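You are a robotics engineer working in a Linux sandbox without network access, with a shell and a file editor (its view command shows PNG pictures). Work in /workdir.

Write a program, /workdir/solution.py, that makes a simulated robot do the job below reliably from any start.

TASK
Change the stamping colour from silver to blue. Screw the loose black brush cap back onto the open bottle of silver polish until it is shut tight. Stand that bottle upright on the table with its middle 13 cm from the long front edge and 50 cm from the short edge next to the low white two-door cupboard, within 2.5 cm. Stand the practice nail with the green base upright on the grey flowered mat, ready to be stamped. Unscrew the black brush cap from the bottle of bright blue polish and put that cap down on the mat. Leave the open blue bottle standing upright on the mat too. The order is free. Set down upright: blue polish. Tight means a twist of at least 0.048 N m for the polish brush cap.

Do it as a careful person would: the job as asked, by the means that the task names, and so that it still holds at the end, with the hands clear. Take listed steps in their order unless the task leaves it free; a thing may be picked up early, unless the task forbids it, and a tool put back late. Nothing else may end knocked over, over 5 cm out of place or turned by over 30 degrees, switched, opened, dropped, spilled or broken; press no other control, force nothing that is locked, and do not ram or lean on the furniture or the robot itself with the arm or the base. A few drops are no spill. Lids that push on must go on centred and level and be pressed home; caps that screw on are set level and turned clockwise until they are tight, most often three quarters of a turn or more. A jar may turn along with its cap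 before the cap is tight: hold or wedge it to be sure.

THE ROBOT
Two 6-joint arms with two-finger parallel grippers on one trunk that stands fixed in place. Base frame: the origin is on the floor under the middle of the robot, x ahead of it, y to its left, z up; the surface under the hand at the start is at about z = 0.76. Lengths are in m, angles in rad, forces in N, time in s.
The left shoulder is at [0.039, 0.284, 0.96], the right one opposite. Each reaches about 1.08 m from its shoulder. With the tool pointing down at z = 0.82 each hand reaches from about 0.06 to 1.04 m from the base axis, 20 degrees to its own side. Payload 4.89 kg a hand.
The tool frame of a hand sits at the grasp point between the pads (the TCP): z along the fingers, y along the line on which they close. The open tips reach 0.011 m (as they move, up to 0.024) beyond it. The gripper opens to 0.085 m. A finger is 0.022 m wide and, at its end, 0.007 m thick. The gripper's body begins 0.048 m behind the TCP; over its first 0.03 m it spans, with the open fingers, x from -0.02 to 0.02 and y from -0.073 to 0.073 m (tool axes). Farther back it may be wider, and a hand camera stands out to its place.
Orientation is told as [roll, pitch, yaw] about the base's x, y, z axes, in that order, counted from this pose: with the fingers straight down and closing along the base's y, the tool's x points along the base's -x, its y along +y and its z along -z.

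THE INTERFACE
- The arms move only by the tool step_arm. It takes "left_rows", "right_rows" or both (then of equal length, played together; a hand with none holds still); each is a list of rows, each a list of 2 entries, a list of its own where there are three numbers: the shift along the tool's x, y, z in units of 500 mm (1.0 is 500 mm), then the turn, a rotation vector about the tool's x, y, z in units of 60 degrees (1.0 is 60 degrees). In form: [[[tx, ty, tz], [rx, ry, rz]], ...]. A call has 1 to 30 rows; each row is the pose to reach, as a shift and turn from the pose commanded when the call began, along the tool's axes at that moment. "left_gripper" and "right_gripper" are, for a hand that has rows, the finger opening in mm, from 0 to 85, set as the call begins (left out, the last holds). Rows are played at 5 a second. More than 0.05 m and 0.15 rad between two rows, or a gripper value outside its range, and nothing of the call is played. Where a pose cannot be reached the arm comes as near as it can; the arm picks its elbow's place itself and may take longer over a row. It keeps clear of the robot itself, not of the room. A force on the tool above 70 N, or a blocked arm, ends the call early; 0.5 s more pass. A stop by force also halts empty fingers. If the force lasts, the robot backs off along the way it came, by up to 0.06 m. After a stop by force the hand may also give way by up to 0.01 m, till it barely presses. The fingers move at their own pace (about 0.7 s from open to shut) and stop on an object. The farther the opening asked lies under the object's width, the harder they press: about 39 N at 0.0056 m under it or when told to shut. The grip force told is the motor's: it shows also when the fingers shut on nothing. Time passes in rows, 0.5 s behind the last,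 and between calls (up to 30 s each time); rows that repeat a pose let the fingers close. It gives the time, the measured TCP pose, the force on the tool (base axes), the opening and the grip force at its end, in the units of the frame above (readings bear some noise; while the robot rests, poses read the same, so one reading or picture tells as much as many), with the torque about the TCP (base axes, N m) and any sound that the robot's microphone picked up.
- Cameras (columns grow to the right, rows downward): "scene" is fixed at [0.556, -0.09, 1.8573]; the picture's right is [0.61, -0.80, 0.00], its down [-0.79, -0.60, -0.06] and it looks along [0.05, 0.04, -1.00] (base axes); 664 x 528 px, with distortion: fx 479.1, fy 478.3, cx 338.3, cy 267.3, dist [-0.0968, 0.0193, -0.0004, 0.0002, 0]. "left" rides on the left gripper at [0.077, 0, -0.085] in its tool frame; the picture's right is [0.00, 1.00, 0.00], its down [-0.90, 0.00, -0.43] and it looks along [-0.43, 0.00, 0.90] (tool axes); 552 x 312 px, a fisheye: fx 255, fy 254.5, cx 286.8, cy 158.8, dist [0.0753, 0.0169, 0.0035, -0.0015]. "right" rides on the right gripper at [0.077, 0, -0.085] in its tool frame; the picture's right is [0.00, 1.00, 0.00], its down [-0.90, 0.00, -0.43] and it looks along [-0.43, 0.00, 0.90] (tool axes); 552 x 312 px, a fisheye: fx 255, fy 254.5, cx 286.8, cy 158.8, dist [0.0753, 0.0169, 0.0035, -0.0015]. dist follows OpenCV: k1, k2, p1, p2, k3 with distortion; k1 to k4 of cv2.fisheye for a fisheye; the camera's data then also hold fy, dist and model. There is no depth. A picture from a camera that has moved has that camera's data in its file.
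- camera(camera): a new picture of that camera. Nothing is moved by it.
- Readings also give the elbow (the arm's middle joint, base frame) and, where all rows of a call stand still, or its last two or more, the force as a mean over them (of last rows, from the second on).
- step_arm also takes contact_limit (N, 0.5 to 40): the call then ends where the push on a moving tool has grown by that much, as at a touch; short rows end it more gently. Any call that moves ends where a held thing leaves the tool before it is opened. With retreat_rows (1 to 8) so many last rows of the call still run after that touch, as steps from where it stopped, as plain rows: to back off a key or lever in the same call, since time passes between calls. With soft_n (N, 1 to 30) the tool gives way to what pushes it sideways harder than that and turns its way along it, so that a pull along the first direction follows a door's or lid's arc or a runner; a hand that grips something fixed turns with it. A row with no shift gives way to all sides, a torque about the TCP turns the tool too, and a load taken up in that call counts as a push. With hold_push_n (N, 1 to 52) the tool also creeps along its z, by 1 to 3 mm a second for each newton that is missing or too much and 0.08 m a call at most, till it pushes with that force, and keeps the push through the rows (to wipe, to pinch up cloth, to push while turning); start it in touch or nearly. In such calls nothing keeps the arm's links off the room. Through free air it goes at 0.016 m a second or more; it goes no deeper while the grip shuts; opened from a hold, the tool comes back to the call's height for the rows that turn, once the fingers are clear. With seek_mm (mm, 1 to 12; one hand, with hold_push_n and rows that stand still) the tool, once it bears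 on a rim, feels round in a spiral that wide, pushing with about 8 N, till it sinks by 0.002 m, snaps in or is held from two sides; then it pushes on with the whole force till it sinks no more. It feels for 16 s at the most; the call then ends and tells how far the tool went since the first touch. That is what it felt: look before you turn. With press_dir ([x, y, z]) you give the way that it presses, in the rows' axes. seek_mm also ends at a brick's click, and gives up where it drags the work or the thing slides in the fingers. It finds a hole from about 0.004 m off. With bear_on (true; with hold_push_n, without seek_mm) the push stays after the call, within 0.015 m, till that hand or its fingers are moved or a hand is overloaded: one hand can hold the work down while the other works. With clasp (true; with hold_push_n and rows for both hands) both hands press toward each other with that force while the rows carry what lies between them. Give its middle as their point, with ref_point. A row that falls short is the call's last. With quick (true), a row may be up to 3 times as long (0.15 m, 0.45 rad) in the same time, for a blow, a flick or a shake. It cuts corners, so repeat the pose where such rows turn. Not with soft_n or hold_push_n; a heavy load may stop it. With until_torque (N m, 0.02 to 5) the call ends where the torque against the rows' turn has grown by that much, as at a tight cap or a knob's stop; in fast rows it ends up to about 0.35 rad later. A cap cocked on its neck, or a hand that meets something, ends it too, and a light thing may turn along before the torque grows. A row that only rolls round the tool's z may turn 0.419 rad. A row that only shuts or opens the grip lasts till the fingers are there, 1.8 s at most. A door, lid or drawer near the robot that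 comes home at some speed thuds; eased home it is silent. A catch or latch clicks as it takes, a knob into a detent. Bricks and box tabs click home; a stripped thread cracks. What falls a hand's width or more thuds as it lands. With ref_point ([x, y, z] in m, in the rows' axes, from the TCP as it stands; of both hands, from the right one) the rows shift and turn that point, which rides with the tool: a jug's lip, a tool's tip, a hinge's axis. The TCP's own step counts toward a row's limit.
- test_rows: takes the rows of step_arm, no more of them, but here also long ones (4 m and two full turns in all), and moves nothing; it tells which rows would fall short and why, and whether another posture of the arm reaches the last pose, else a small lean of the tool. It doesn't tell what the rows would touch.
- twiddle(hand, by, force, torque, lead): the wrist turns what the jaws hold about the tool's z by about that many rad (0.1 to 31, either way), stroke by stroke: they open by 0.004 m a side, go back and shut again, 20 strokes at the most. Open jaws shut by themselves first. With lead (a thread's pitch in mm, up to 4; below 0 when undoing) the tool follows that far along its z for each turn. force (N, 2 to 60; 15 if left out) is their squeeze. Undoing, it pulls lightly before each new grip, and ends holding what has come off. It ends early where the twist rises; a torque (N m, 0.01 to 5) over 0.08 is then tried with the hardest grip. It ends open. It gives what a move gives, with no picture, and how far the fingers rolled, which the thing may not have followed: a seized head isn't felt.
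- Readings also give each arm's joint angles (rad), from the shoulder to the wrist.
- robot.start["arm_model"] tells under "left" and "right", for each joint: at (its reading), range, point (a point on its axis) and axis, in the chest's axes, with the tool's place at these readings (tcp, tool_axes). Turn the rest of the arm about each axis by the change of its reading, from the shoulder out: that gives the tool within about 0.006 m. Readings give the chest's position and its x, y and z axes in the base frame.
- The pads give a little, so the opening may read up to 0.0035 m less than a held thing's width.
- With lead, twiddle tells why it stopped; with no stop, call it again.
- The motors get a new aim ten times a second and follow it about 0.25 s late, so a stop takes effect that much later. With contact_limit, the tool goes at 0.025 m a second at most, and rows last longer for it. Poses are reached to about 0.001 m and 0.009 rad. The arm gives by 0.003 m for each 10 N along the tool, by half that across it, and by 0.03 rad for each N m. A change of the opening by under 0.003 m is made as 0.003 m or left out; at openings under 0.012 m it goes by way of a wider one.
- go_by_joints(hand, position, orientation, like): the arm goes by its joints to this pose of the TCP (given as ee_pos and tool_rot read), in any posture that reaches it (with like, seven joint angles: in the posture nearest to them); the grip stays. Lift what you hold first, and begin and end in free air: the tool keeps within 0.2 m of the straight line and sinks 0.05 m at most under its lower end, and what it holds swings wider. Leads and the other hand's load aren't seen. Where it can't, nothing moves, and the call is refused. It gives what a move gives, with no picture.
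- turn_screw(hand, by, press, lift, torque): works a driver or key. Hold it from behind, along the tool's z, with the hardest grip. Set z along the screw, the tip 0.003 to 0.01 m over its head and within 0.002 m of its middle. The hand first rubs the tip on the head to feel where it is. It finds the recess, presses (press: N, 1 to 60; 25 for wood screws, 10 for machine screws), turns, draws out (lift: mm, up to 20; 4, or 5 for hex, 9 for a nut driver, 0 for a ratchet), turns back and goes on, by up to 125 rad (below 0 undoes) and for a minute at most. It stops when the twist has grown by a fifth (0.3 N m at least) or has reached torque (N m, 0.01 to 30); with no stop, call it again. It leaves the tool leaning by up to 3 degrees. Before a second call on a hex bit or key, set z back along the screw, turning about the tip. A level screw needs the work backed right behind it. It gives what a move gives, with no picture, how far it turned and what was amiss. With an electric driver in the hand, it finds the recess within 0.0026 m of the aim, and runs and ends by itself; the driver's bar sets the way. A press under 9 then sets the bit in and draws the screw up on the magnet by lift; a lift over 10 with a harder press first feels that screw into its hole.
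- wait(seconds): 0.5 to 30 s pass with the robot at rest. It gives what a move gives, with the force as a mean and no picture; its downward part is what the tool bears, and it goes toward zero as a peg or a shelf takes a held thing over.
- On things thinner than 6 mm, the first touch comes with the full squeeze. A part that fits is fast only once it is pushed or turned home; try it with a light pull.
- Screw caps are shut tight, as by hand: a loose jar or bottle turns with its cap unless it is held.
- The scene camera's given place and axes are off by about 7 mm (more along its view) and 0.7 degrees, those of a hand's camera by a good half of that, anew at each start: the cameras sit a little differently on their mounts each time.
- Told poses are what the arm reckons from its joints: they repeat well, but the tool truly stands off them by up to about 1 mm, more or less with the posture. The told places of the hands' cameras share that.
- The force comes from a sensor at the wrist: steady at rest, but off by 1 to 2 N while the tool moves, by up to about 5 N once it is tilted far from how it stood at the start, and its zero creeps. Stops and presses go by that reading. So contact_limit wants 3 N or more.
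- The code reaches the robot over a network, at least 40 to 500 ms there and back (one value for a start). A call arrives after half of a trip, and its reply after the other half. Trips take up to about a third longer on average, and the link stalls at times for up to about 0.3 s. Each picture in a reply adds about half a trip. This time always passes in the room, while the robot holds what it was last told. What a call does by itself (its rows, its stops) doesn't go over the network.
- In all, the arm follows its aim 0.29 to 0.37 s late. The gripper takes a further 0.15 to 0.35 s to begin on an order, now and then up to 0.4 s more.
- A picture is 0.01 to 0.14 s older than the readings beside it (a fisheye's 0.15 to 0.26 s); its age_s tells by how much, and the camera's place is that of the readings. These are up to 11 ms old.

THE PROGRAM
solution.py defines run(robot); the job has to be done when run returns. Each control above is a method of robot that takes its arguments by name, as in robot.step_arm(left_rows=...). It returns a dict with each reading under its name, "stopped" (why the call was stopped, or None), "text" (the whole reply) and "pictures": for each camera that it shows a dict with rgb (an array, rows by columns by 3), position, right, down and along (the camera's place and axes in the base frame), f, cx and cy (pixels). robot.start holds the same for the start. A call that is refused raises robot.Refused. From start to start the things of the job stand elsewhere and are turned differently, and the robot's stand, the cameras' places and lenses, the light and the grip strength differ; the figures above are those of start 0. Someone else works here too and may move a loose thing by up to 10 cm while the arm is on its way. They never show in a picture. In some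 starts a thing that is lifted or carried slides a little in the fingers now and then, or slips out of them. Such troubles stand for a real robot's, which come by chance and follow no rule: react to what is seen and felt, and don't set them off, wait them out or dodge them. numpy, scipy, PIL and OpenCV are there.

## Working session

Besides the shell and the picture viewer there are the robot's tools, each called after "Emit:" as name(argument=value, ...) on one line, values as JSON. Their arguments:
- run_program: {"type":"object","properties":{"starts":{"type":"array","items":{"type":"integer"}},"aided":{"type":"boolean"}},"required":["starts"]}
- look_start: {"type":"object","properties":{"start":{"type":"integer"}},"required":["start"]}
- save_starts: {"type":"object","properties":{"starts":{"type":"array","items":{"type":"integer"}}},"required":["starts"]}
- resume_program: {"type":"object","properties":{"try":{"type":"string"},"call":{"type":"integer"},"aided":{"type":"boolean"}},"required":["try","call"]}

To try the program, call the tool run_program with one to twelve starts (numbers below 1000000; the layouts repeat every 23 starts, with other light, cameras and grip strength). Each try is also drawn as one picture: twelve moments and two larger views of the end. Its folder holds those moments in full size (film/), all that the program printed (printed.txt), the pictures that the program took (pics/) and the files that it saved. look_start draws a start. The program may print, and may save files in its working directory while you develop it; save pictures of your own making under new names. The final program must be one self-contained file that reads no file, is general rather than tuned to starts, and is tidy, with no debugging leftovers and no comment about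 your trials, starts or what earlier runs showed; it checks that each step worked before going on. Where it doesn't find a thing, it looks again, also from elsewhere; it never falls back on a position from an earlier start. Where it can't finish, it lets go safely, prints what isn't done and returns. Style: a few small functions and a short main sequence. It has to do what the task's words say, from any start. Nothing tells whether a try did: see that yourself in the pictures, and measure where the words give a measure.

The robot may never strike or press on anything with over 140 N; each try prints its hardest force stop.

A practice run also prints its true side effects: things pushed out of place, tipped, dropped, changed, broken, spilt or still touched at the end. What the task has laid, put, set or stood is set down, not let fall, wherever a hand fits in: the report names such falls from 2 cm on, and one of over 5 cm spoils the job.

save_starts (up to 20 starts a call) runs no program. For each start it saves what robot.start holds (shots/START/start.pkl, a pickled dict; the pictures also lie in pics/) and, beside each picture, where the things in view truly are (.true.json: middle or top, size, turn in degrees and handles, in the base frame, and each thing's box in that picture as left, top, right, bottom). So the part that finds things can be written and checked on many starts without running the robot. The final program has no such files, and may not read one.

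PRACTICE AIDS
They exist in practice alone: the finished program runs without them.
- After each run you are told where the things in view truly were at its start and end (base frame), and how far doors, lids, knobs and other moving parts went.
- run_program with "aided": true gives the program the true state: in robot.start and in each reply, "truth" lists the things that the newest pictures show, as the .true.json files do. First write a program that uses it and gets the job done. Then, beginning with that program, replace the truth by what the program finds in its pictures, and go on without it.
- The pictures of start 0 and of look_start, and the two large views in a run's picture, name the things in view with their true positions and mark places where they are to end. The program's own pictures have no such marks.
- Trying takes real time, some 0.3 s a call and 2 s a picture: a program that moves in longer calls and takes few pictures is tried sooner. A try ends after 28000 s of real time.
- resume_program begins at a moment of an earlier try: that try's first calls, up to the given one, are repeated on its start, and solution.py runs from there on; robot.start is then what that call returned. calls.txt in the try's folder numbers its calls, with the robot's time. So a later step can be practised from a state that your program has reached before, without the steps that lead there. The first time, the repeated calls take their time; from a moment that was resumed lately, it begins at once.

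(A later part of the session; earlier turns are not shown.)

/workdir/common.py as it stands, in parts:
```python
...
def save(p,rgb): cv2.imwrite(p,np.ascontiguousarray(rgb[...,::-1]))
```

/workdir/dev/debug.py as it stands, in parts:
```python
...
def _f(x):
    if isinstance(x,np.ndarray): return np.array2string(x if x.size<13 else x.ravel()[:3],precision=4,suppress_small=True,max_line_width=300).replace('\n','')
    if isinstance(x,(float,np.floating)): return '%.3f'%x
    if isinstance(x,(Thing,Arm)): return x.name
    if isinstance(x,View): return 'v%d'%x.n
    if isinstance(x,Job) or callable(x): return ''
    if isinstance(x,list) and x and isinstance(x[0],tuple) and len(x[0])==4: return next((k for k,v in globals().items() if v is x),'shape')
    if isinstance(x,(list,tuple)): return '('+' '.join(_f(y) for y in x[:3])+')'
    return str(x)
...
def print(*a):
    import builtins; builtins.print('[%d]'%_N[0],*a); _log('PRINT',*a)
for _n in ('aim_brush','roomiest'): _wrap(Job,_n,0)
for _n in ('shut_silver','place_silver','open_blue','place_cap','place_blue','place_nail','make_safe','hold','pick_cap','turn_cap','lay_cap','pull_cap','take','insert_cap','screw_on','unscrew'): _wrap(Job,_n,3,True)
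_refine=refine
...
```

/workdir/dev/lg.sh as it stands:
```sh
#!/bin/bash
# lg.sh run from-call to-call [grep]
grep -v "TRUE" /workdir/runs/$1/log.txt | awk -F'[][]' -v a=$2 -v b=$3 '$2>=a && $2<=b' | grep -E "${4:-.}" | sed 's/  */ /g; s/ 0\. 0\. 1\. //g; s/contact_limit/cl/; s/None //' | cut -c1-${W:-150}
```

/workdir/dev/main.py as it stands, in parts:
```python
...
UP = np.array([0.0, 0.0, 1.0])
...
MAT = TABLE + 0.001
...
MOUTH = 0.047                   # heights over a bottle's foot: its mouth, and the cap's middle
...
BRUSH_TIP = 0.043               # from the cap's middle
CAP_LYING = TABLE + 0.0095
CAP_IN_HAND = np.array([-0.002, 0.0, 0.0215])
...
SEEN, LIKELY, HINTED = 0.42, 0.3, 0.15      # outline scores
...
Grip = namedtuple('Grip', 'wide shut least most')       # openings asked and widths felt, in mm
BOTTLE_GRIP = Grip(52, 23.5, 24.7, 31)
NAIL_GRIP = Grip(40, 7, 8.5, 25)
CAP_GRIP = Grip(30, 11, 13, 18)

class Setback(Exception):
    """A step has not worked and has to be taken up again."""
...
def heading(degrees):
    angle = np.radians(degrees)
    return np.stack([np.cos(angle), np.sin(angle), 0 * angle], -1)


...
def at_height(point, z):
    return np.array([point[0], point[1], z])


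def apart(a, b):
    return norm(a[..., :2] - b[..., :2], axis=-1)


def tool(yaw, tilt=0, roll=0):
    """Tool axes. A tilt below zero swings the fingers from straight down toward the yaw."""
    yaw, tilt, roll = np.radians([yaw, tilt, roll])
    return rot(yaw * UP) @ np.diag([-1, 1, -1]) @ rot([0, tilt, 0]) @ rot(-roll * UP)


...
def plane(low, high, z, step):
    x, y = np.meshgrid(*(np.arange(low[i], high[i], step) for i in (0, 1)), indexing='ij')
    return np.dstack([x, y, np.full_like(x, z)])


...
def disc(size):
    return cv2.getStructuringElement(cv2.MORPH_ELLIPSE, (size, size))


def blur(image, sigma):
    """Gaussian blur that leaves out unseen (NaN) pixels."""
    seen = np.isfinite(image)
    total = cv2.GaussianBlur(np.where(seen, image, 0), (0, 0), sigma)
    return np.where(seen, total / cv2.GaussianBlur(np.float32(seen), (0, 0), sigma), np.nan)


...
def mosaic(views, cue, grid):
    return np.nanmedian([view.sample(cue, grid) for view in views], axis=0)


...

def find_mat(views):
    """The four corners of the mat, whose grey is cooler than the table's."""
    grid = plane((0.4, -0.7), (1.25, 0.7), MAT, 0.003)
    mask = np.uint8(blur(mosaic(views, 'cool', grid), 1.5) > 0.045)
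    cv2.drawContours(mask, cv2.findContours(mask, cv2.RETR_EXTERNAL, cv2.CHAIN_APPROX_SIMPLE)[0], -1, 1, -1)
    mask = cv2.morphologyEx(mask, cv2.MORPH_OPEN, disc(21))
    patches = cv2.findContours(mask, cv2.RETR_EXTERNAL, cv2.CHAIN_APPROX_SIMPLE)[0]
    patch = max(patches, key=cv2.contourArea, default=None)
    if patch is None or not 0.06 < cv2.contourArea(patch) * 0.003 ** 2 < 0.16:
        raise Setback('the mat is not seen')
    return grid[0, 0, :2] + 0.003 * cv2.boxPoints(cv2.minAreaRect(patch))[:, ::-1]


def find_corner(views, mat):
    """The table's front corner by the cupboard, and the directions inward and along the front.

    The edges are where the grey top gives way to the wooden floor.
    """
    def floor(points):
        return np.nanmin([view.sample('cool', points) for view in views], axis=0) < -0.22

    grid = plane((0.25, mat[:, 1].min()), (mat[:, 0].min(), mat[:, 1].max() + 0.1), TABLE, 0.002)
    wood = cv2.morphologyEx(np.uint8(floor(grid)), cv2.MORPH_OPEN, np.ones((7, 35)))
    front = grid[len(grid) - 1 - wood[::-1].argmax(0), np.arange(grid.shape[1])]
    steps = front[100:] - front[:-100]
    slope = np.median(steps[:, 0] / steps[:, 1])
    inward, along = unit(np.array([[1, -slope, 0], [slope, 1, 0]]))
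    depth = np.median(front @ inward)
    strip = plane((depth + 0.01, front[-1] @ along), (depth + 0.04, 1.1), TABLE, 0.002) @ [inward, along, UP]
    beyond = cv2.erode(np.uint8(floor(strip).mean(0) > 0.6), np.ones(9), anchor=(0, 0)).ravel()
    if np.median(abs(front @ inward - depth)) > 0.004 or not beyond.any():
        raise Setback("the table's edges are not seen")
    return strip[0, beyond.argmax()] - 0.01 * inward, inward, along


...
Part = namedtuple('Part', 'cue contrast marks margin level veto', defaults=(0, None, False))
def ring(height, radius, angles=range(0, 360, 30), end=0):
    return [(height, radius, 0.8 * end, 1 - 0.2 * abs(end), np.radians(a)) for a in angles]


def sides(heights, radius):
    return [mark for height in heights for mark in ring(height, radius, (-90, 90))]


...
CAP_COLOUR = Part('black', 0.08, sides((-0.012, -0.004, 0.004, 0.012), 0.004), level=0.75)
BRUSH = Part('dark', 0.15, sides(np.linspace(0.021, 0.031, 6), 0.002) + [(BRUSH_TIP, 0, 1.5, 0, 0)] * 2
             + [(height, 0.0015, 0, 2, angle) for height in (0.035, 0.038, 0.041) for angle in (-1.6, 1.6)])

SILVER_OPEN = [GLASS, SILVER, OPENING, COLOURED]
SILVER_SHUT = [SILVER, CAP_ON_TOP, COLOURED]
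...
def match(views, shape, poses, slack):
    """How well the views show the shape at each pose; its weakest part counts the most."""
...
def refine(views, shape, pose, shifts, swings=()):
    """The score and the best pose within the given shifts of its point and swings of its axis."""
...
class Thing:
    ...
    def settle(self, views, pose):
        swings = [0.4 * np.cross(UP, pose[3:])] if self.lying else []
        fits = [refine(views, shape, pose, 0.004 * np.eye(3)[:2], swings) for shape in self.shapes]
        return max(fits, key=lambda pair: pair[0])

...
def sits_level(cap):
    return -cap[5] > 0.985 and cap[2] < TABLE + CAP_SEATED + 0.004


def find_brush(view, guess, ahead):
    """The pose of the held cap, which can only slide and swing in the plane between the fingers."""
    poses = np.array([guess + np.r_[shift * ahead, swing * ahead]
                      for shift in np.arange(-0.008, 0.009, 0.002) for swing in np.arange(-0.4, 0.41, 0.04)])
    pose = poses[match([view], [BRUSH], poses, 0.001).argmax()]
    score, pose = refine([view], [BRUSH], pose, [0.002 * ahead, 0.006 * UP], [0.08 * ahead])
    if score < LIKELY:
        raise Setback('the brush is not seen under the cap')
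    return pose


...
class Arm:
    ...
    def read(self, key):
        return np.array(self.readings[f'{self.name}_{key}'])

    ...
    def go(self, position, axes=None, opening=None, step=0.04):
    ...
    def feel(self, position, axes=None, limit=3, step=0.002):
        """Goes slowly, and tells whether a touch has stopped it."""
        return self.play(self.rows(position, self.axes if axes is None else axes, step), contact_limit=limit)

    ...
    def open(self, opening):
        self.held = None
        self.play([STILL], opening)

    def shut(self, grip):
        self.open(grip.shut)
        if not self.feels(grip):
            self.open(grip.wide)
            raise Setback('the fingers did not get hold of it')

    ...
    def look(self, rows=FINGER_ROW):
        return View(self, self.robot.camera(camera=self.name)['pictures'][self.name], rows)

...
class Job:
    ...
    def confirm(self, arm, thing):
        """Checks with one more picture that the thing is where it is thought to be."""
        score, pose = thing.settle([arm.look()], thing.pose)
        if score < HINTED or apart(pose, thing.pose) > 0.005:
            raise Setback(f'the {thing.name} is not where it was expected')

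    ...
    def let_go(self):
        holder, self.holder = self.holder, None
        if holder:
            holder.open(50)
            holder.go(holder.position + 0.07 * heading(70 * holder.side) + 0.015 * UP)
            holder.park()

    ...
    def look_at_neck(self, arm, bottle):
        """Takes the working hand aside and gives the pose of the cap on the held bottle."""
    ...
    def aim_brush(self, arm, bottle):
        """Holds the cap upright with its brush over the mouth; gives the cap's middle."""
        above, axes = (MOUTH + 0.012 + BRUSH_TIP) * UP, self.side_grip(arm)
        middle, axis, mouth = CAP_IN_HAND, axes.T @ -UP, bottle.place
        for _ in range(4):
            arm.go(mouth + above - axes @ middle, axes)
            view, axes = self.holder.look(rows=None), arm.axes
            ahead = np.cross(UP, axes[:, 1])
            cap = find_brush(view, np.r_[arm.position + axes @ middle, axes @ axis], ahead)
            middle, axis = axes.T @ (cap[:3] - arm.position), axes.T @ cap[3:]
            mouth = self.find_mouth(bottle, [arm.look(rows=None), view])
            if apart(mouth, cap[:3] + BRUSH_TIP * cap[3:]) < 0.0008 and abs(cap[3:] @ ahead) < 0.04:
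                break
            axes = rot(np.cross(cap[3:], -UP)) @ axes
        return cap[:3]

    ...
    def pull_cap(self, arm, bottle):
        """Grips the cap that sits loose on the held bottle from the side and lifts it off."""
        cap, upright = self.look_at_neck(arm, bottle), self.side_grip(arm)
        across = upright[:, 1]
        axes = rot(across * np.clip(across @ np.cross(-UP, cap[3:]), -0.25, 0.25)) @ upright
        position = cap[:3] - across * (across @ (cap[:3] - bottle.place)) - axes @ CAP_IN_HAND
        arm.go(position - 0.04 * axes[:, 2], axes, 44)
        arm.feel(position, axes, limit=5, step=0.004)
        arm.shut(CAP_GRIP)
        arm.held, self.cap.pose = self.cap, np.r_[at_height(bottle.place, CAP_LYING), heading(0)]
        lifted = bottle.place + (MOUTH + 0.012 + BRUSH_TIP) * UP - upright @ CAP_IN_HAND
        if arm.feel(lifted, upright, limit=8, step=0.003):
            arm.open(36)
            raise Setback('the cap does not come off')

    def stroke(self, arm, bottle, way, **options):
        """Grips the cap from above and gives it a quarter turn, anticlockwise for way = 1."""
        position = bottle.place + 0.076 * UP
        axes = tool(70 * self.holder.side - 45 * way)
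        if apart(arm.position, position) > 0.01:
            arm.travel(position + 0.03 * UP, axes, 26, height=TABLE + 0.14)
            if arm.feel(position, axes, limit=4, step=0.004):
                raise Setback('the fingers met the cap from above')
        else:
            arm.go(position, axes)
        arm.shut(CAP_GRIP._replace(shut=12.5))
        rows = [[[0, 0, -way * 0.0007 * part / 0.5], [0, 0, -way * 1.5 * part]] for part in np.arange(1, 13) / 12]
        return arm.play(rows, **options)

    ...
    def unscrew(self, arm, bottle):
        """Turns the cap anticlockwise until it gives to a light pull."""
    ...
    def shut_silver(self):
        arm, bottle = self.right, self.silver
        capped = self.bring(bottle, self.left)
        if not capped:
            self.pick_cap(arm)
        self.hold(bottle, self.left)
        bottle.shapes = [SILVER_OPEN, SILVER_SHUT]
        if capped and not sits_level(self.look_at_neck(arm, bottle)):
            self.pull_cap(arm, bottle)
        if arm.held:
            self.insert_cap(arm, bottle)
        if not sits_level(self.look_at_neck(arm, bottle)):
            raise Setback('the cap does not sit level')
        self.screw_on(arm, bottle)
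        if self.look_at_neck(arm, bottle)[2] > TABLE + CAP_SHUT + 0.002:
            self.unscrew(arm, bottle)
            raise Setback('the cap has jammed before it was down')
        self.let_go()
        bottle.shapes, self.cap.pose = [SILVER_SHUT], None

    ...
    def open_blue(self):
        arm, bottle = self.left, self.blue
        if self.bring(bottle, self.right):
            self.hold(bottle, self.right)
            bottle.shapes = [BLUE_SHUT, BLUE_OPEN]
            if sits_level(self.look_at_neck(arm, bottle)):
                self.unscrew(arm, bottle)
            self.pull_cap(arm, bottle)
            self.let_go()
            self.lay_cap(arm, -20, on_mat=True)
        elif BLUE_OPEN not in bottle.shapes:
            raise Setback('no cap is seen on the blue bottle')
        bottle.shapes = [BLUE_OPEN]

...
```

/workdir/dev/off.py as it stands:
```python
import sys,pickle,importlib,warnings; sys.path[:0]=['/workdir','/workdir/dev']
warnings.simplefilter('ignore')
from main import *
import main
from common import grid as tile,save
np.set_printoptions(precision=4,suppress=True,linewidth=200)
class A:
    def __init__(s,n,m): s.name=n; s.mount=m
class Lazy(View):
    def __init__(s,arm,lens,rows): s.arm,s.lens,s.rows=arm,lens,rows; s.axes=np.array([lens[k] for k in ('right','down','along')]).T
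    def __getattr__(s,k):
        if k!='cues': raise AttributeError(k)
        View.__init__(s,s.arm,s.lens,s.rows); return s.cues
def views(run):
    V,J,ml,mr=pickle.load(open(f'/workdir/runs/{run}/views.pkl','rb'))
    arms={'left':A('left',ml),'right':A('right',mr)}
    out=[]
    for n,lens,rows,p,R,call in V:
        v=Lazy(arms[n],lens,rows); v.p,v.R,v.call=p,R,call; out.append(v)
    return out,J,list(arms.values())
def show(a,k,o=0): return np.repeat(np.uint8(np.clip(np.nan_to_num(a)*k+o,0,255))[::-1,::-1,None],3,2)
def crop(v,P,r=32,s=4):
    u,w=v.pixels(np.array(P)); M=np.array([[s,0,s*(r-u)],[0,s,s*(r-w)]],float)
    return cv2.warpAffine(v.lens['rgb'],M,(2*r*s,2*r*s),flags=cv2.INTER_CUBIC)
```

View /workdir/view/a.png

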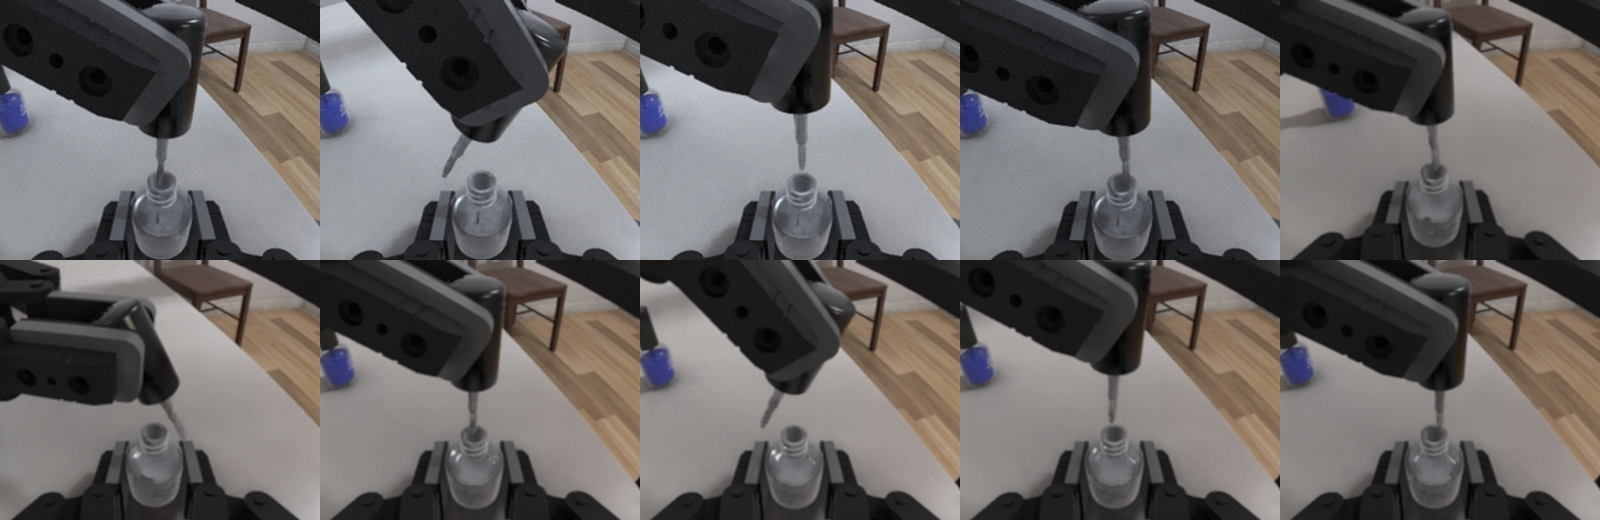

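```bash
cd /workdir && python - <<'E'
s=open('dev/main.py').read()
def rep(a,b,n=1):
    global s
    assert s.count(a)==n,(a,s.count(a))
    s=s.replace(a,b)
a=s.index("BRUSH = Part("); b=s.index("SILVER_OPEN =")
s=s[:a]+"""RIM = Part('black', 0.3, ring(0.016, 0.0078, range(-60, 61, 20), 1) + sides((0.014, 0.015), 0.008))
BRUSH = Part('dark', 0.1, sides(np.linspace(0.022, 0.032, 6), 0.002)
             + [(height, 0.0015, 0, 2, angle) for height in (0.035, 0.038, 0.041) for angle in (-1.6, 1.6)])

"""+s[b:]
a=s.index("    poses = np.array([guess + np.r_[shift"); b=s.index("    if score < LIKELY:\n        raise Setback('the brush")
s=s[:a]+"""    shifts, swings = np.arange(-0.008, 0.009, 0.002), np.arange(-0.4, 0.41, 0.04)
    poses = guess + np.array([np.r_[shift * ahead + rise * UP, swing * ahead]
                              for shift in shifts for rise in shifts for swing in swings])
    pose = poses[match([view], [RIM, BRUSH], poses, 0.001).argmax()]
    score, pose = refine([view], [RIM, BRUSH], pose, [0.002 * ahead, 0.002 * UP], [0.08 * ahead])
"""+s[b:]
rep("(MOUTH + 0.012 + BRUSH_TIP)","(MOUTH + 0.015 + BRUSH_TIP)",2)
open('dev/main.py','w').write(s)
d=open('dev/debug.py').read()
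d=d.replace("    if isinstance(x,(list,tuple)): return","    if isinstance(x,list) and x and isinstance(x[0],Part): return '+'.join(next((k for k,v in globals().items() if v is y),'p') for y in x[:2])\n    if isinstance(x,(list,tuple)): return")
open('dev/debug.py','w').write(d)
E
cat > /tmp/b.py <<'E'
import sys,os; sys.path.insert(0,'/workdir/dev')
from off import *
r0=main.refine; sc=[]
main.refine=lambda *a:(sc.append(r0(*a)),sc[-1])[1]
for r in ('018_start3','018_start7','018_start0','018_start2','018_start5'):
    V,J,arms=views(r); o=[]
    L=open(f'/workdir/runs/{r}/log.txt').read()
    for i,v in enumerate(V[:-1]):
        w=V[i+1]
        if v.rows is None and v.arm.name=='left' and w.arm.name=='right' and w.rows is None and f'(v{i}) ((dark 0.150' in L:
            guess=np.r_[w.p+w.R@CAP_IN_HAND, w.R@tool(-28,60).T@-UP]
            try: c=find_brush(v,guess,np.cross(UP,w.R[:,1]))
            except Setback: pass
            s,c=sc[-1]; m=w.R.T@(c[:3]-w.p); a=w.R.T@c[3:]; t=w.R.T@(c[:3]+BRUSH_TIP*c[3:]-w.p)
            o.append('%d:%.2f (%.1f,%.1f) %.1f tip %.1f'%(v.call,s,1000*m[0],1000*m[2],np.degrees(np.arctan2(a[0],a[2])),1000*t@(tool(-28,60).T@heading(-28))))
    print(r,' | '.join(o))
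E
python /tmp/b.py
```

```text
018_start3 141:0.65 (-2.1,23.2) -58.7 tip -20.0 | 144:0.51 (-2.2,23.8) -58.4 tip -20.7 | 189:0.62 (0.2,22.8) -61.8 tip -18.4 | 192:0.68 (-0.1,22.4) -60.0 tip -19.4 | 237:0.64 (-1.2,22.7) -58.8 tip -19.9 | 240:0.65 (-1.0,23.3) -59.6 tip -20.0 | 243:0.65 (-0.3,23.6) -60.4 tip -19.9 | 246:0.64 (-1.4,23.5) -59.3 tip -20.2
018_start7 103:0.65 (-2.7,21.4) -59.3 tip -17.8 | 106:0.64 (-2.9,21.1) -58.5 tip -18.0 | 109:0.62 (-2.5,21.4) -60.7 tip -16.8 | 112:0.60 (-1.9,22.1) -62.1 tip -16.6 | 117:0.61 (-3.1,22.2) -60.2 tip -17.5 | 120:0.53 (-3.6,21.8) -59.4 tip -17.5 | 123:0.52 (-1.4,23.6) -65.2 tip -15.9 | 126:0.59 (-0.7,22.9) -65.1 tip -15.7 | 131:0.63 (-2.7,22.2) -59.9 tip -17.9 | 134:0.64 (-2.3,22.1) -60.2 tip -17.8 | 137:0.53 (-1.5,23.5) -64.9 tip -15.9 | 140:0.56 (-0.4,22.6) -64.0 tip -16.4 | 146:0.63 (-3.1,21.8) -59.5 tip -17.8 | 149:0.62 (-2.0,21.9) -60.6 tip -17.6 | 155:0.65 (-3.1,21.7) -59.0 tip -18.0 | 158:0.58 (-3.2,21.2) -57.5 tip -18.6 | 161:0.59 (-3.1,22.0) -59.5 tip -17.9 | 224:0.67 (-2.8,23.2) -58.3 tip -19.9 | 227:0.59 (-3.0,23.0) -58.4 tip -19.6 | 272:0.64 (-2.2,22.6) -58.1 tip -19.9 | 275:0.65 (-1.4,22.8) -59.3 tip -19.6 | 320:0.67 (-2.5,23.5) -58.6 tip -20.2 | 323:0.69 (-2.5,23.8) -59.1 tip -20.1
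018_start0 148:0.63 (-2.9,23.8) -62.7 tip -17.2 | 151:0.73 (-3.3,24.3) -60.0 tip -19.4 | 154:0.65 (-2.7,25.2) -62.8 tip -18.4 | 157:0.71 (-3.2,24.6) -60.0 tip -19.6
018_start2 89:0.62 (-6.4,22.9) -59.8 tip -16.8 | 92:0.63 (-6.2,23.8) -60.3 tip -17.2 | 95:0.66 (-5.9,22.7) -59.4 tip -17.1 | 98:0.68 (-6.1,22.6) -59.0 tip -17.3
018_start5 87:0.74 (-4.7,23.7) -60.8 tip -17.6 | 90:0.76 (-4.6,23.4) -61.0 tip -17.3 | 93:0.75 (-4.2,23.4) -61.1 tip -17.4
```

```bash
cd /workdir && W=140 dev/lg.sh 018_start3 340 492 'cl\)|PRINT|>>|cap_on' | tail -38; W=170 dev/lg.sh 018_start0 100 108; grep -E "play.*cl|TOUCH|>> (lay|take|place)" runs/018_start2/log.txt | grep -vE "0\.83[0-9]*\] yaw -?(25|115)" | sed 's/  */ /g; s/(contact_limit)//;s/None//' | cut -c1-120 | tail -32
```

```text
[354] cap_on_neck -> [ 0.5687 0.0189 0.815 0.1035 -0.0913 -0.9904]
[354] >> hold blue bottle right
[363] cap_on_neck -> [ 0.5669 0.0203 0.8108 -0.006 -0.0001 -1. ]
[363] >> unscrew left blue bottle
[408] >> pull_cap left blue bottle
[413] cap_on_neck -> [ 0.5668 0.0211 0.8194 -0.0278 0.0781 -0.9966]
[418] PRINT open_blue: the cap does not come off
[418] >> make_safe 
[423] >> open_blue 
[430] >> take right blue bottle
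[448] cap_on_neck -> [ 0.5775 -0.0839 0.8188 0.0166 0.0711 -0.9973]
[448] >> hold blue bottle right
[458] cap_on_neck -> [ 0.5773 -0.0849 0.8157 -0.0167 0.0456 -0.9988]
[458] >> unscrew left blue bottle
[479] >> pull_cap left blue bottle
[484] cap_on_neck -> [ 0.5775 -0.084 0.8162 -0.0169 0.0554 -0.9983]
[492] >> lay_cap left -20
[100] refine (v37) ((black 0.200 ((-0.013 0.008 0.000) (-0.013 0.008 0.000) (-0.006 0.008 0.000))) (black 0.200 ((-0.019 0.004 -1) (-0.019 0.004 -1))) (black 0.200 ((0.01
[101] play right (cl) [ 0.8666 -0.075 0.7869] yaw 22 F [-1.9 1.3 -0.3] Tz -0.120 w 29.5/0 
[102] play right 11 {} [ 0.8665 -0.0753 0.7875] yaw 22 F [-2.1 0.8 1.7] Tz -0.120 w 15.5/26 
[103] >> hold silver bottle left
[107] play left (cl) [0.603 0.0469 0.7939] yaw 70 F [ 0.9 0.6 -0.2] Tz -0.050 w 60.3/0 
[108] refine (v38) ((dark 0.040 ((0.029 0.014 0.000) (0.029 0.014 0.000) (0.029 0.014 0.000))) (cool 0.020 ((0.029 0.013 0.000) (0.029 0.013 0.000) (0.029 0.013 0.000))) 
[108] PRINT shut_silver: the silver bottle is not where it was expected
[108] >> make_safe 
[47] >> take left silver bottle
[56] play left   [ 0.6105 -0.0197 0.7926] yaw -20 F [0.4 0.2 0.6] Tz 0.010 w 27.9/18 TOUCH
[74] >> take right loose cap
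[100] play right   [ 0.6261 -0.0279 0.8368] yaw -28 F [-0.3 -1.7 2.5] Tz -0.270 w 15.5/18 TOUCH
[150] >> place_silver 
[158] >> take left silver bottle
[167] play left   [0.6558 0.1521 0.792 ] yaw -24 F [0.8 0.6 1.2] Tz 0.020 w 28.5/18 TOUCH
[183] >> take right blue bottle
[192] play right   [0.6099 0.02 0.7925] yaw 20 F [0.4 0.7 1.5] Tz -0.020 w 27.9/18 TOUCH
[218] play left   [0.6086 0.0182 0.838 ] yaw -25 F [ 1. 0.7 -0.4] Tz 0.030 w 15.5/18 TOUCH
[248] play left   [0.608 0.0184 0.838 ] yaw -25 F [ 0. 0.6 -0.6] Tz 0.010 w 15.5/18 TOUCH
[269] >> lay_cap left -20
[274] play left   [ 0.8591 -0.1576 0.7878] yaw -20 F [2.2 0. 0.7] Tz -0.060 w 16.1/18 TOUCH
[276] >> place_cap 
[284] >> place_blue 
[292] >> take right blue bottle
[301] play right   [ 0.8808 -0.2472 0.7938] yaw 57 F [0.6 1. 2.2] Tz -0.010 w 26.7/18 TOUCH
[310] >> place_nail 
[317] >> take left green nail
[326] play left   [ 0.8586 -0.0513 0.7979] yaw -16 F [1.4 0.1 0.7] Tz 0.010 w 12.1/17 TOUCH
```

```bash
cd /workdir && grep -E "^\[108\] +refine" runs/018_start0/log.txt | sed 's/.*->//'; for s in 0 2 3 5 7; do grep -A1 -E "play (left|right) None \(contact_limit\).*w (59|60)" runs/018_start$s/log.txt | grep refine | sed 's/.*->//' | cut -c1-30 | tr '\n' ' '; echo; done; grep -E "^\[(39[0-9]|40[0-9]|41[0-9])\]" runs/018_start3/log.txt | grep -v refine | sed 's/  */ /g; s/(contact_limit)/cl/;s/None//' | cut -c1-125; grep -E "^\[(7[4-9]|8[0-2])\]" runs/018_start2/log.txt | grep -v refine| sed 's/  */ /g; s/(contact_limit)/cl/;s/None//' | cut -c1-125
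cat > /tmp/b.py <<'E'
import sys,os; sys.path.insert(0,'/workdir/dev')
from off import *
V,J,arms=views('018_start0'); ims=[V[38].lens['rgb']]
V,J,arms=views('018_start3'); ims+=[v.lens['rgb'] for v in V if 408<v.call<415]
V,J,arms=views('018_start2'); ims+=[v.lens['rgb'] for v in V if 74<v.call<80]
save('/workdir/view/a.png',tile(ims,2))
E
python /tmp/b.py
```

```text
 (0.471 [ 0.5804 -0.0152  0.76    0.      0.      1.    ])
 (0.628 [0.5775 0.0166 0.76    
 (0.652 [0.6111 0.0136 0.76    
 (0.651 [0.5684 0.0181 0.76     (0.601 [ 0.5772 -0.0844  0.76 
 (0.637 [0.617  0.0174 0.76    
 (0.654 [0.5605 0.0187 0.76    
[390] play left 24 {} [0.5669 0.0197 0.8373] yaw -25 F [-0.1 0.2 0.7] Tz 0.000 w 24.1/0 
[392] play left 12.500 {} [0.5669 0.0197 0.8361] yaw -115 F [ 0.9 -0.1 1.1] Tz -0.010 w 16.8/17 
[394] play left  cl [0.5671 0.0201 0.8378] yaw -25 F [ 0.5 -0.3 0.3] Tz -0.010 w 16.8/17 TOUCH
[396] play left 24 {} [0.5666 0.0202 0.8373] yaw -25 F [ 0.5 -0.3 0.3] Tz 0.000 w 24.1/0 
[398] play left 12.500 {} [0.5666 0.0194 0.8363] yaw -115 F [0.9 0.4 1. ] Tz 0.010 w 16.8/18 
[400] play left  cl [0.5677 0.0197 0.8379] yaw -25 F [1. 0.1 0.1] Tz 0.000 w 16.8/18 TOUCH
[402] play left 24 {} [0.567 0.0199 0.8364] yaw -25 F [ 0.5 -0.4 0.8] Tz 0.000 w 24.1/0 
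[404] play left 12.500 {} [0.5665 0.0199 0.8363] yaw -115 F [-0.1 -0.2 0.6] Tz 0.000 w 16.8/18 
[406] play left  cl [0.567 0.0199 0.8412] yaw -25 F [ 0.3 -0.3 0.1] Tz -0.010 w 16.8/17 
[408] play left 24 {} [0.5667 0.0195 0.8367] yaw -25 F [0.4 0. 0.7] Tz 0.010 w 24.1/0 
[408] >> pull_cap left blue bottle
[411] play left  cl [0.6204 0.0486 0.8633] yaw 28 F [-2.6 1.7 6.3] Tz 0.200 w 24.1/0 
[412] TRUE ('blue', [0.567, 0.021, 0.788], 1)
[412] TRUE ('polish', [0.567, 0.02, 0.807], 1)
[413] cap_on_neck -> [ 0.5668 0.0211 0.8194 -0.0278 0.0781 -0.9966]
[414] play left 44 {} [0.6131 0.0449 0.852 ] yaw 28 F [-1.9 1.9 5.6] Tz 0.170 w 44.1/0 
[415] play left  cl [0.5828 0.0277 0.8322] yaw 28 F [-1.8 1.9 5.6] Tz 0.170 w 44.1/0 
[416] play left 11 {} [0.583 0.0284 0.832 ] yaw 28 F [-2.1 2.1 5.8] Tz 0.160 w 16.8/18 
[417] play left  cl [0.5828 0.0282 0.8348] yaw 28 F [-2.9 2.1 5.4] Tz 0.230 w 16.8/17 TOUCH
[418] play left 36 {} [0.5828 0.0282 0.8347] yaw 28 F [-2.5 2. 5.6] Tz 0.220 w 35.7/0 
[418] PRINT open_blue: the cap does not come off
[418] >> make_safe 
[74] >> take right loose cap
[76] play right  cl [ 0.9169 -0.1276 0.857 ] yaw 26 F [-0.2 0.6 1.1] Tz -0.080 w 30.1/0 
[78] play right  cl [ 0.9171 -0.1277 0.788 ] yaw 25 F [-0.1 -0.3 1.8] Tz 0.010 w 30.1/0 
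[79] play right 11 {} [ 0.9168 -0.1273 0.7886] yaw 25 F [0.1 0.1 3.4] Tz -0.020 w 15.5/18 
[80] >> hold silver bottle left
```

View /workdir/view/a.png

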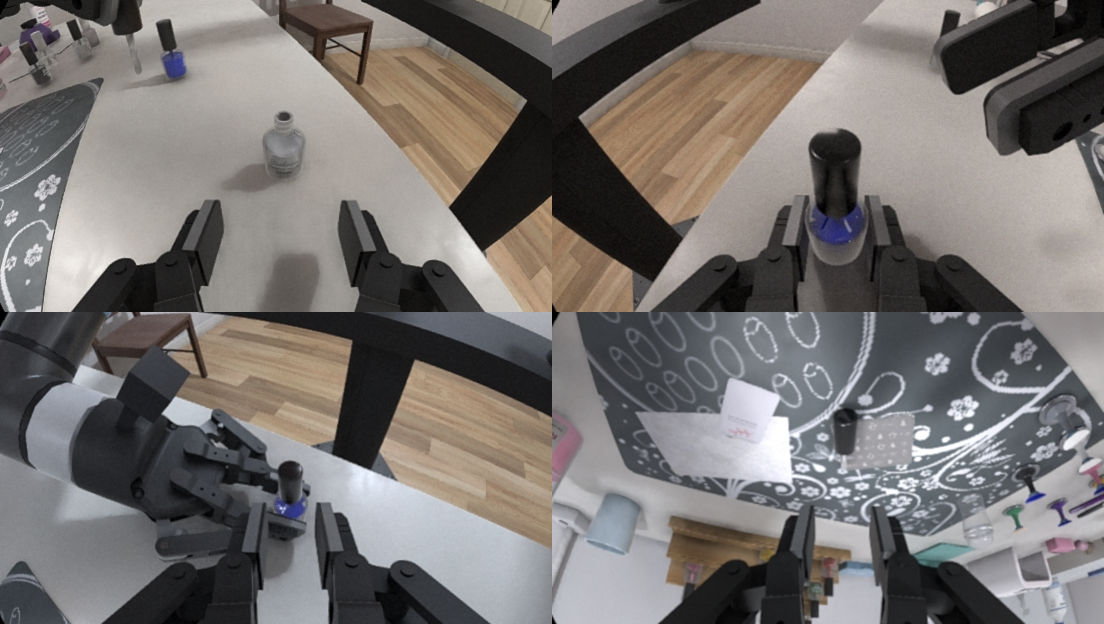

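```bash
cd /workdir && for s in 0 2 3 5 7; do grep -A12 ">> take" runs/018_start$s/log.txt | awk '/>> take/{n=$5;f=1} f&&/refine/{sub(/.*-> \(/,""); printf "%s %s | ", n, substr($0,1,4); f=0}'; echo; done; python - <<'E'
s=open('dev/main.py').read()
def rep(a,b,n=1):
    global s
    assert s.count(a)==n,(a,s.count(a))
    s=s.replace(a,b)
a=s.index("def find_mat("); b=s.index("def find_corner(")
s=s[:a]+'''def find_mat(views):
    """The four corners of the mat, whose grey is cooler and darker than the table's."""
    grid = plane((0.4, -0.7), (1.25, 0.7), MAT, 0.003)
    matness = blur(mosaic(views, 'cool', grid) + 0.05 * mosaic(views, 'dark', grid), 1.5)
    boxes = []
    for level in np.arange(0.01, 0.1, 0.01):
        mask = np.uint8(matness > level)
        cv2.drawContours(mask, cv2.findContours(mask, cv2.RETR_EXTERNAL, cv2.CHAIN_APPROX_SIMPLE)[0], -1, 1, -1)
        mask = cv2.morphologyEx(mask, cv2.MORPH_OPEN, disc(21))
        for patch in cv2.findContours(mask, cv2.RETR_EXTERNAL, cv2.CHAIN_APPROX_SIMPLE)[0]:
            box, area = cv2.boxPoints(cv2.minAreaRect(patch)), cv2.contourArea(patch)
            if 0.08 < area * 0.003 ** 2 < 0.16 and area > 0.9 * cv2.contourArea(box):
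                boxes.append(box)
    if not boxes:
        raise Setback('the mat is not seen')
    return grid[0, 0, :2] + 0.003 * boxes[len(boxes) // 2][:, ::-1]


'''+s[b:]
rep("""        score, pose = thing.settle([arm.look()], thing.pose)
        if score < HINTED or apart(pose, thing.pose) > 0.005:
""","""        if thing.settle([arm.look()], thing.pose)[0] < LIKELY:
""")
rep("BOTTLE_GRIP = Grip(52, 23.5, 24.7, 31)","BOTTLE_GRIP = Grip(52, 20, 23.5, 31)")
rep("CAP_GRIP = Grip(30, 11, 13, 18)","CAP_GRIP = Grip(30, 10.5, 13, 18)")
rep("arm.shut(CAP_GRIP._replace(shut=12.5))","arm.shut(CAP_GRIP)")
rep('''from the side and lifts it off."""''','''from the side; tells whether it lifts off."""''')
rep("""        arm.held, self.cap.pose = self.cap, np.r_[at_height(bottle.place, CAP_LYING), heading(0)]
        lifted = bottle.place + (MOUTH + 0.015 + BRUSH_TIP) * UP - upright @ CAP_IN_HAND
        if arm.feel(lifted, upright, limit=8, step=0.003):
            arm.open(36)
            raise Setback('the cap does not come off')
""","""        arm.held, self.cap.pose = self.cap, np.r_[at_height(bottle.place, CAP_LYING), heading(0)]
        lifted = bottle.place + (MOUTH + 0.015 + BRUSH_TIP) * UP - upright @ CAP_IN_HAND
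        if arm.feel(lifted, upright, limit=8, step=0.003):
            arm.go(position, axes)
            arm.open(36)
            self.cap.pose = None
            self.look_at_neck(arm, bottle)
        return bool(arm.held)

    def take_cap_off(self, arm, bottle):
        for _ in range(3):
            if sits_level(self.look_at_neck(arm, bottle)):
                self.unscrew(arm, bottle)
            if self.pull_cap(arm, bottle):
                return
        raise Setback('the cap does not come off')
""")
rep("""            self.cap.pose = None
            self.look_at_neck(arm, bottle)
""","""            self.cap.pose = None
""")
rep("""sits_level(self.look_at_neck(arm, bottle)):
            self.pull_cap(arm, bottle)
""","""sits_level(self.look_at_neck(arm, bottle)):
            self.take_cap_off(arm, bottle)
""")
rep("""            if sits_level(self.look_at_neck(arm, bottle)):
                self.unscrew(arm, bottle)
            self.pull_cap(arm, bottle)
            self.let_go()
""","""            self.take_cap_off(arm, bottle)
            self.let_go()
""")
open('dev/main.py','w').write(s)
E
cat > /tmp/b.py <<'E'
import sys,os; sys.path.insert(0,'/workdir/dev')
from off import *
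for r in ('018_start8','018_start0','018_start2','018_start3','018_start5','018_start7','017_start1','017_start4'):
    V,J,arms=views(r); m=find_mat(V[:11 if r[-1]=='8' else 17]); print(r,m.mean(0),np.ptp(m,axis=0), find_corner(V[:11],m)[0])
E
python /tmp/b.py
```

```text
silver 0.67 | silver 0.55 | loose 0.64 | loose 0.69 | silver 0.35 | blue 0.40 | blue 0.67 | green 0.63 | 
silver 0.67 | loose 0.65 | silver 0.36 | blue 0.41 | blue 0.62 | green 0.61 | 
silver 0.57 | loose 0.64 | loose 0.72 | loose 0.67 | loose 0.70 | loose 0.69 | silver 0.37 | blue 0.37 | blue 0.39 | blue 0.59 | green 0.62 | 
silver 0.63 | loose 0.64 | silver 0.43 | silver 0.39 | blue 0.38 | blue 0.60 | green 0.63 | 
silver 0.65 | loose 0.64 | silver 0.45 | loose 0.69 | loose 0.69 | loose 0.70 | silver 0.42 | blue 0.40 | blue 0.72 | green 0.59 | 
018_start8 [ 0.8935 -0.0955] [0.279 0.417] [0.476 0.658 0.76 ]
018_start0 [ 0.898 -0.046] [0.282 0.42 ] [0.4877 0.704  0.76  ]
018_start2 [ 0.949 -0.1  ] [0.282 0.42 ] [0.5207 0.65   0.76  ]
018_start3 [0.8965 0.002 ] [0.285 0.42 ] [0.478 0.754 0.76 ]
018_start5 [ 0.9475 -0.049 ] [0.285 0.42 ] [0.526 0.703 0.76 ]
018_start7 [ 0.847 -0.001] [0.282 0.42 ] [0.428 0.751 0.76 ]
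017_start1 [ 0.9475 -0.1   ] [0.285 0.42 ] [0.526 0.654 0.76 ]
017_start4 [ 0.8485 -0.1015] [0.285 0.417] [0.428 0.652 0.76 ]
```

```bash
cd /workdir && sed -i 's/thing.pose)\[0\] < LIKELY:/thing.pose)[0] < HINTED:/' dev/main.py && sed -i "s/'pull_cap','take',/'pull_cap','take_cap_off','take',/" dev/debug.py && cat dev/main.py dev/debug.py > solution.py; python -c "import solution"; rm -f log.txt
```

```text
(no output)
```

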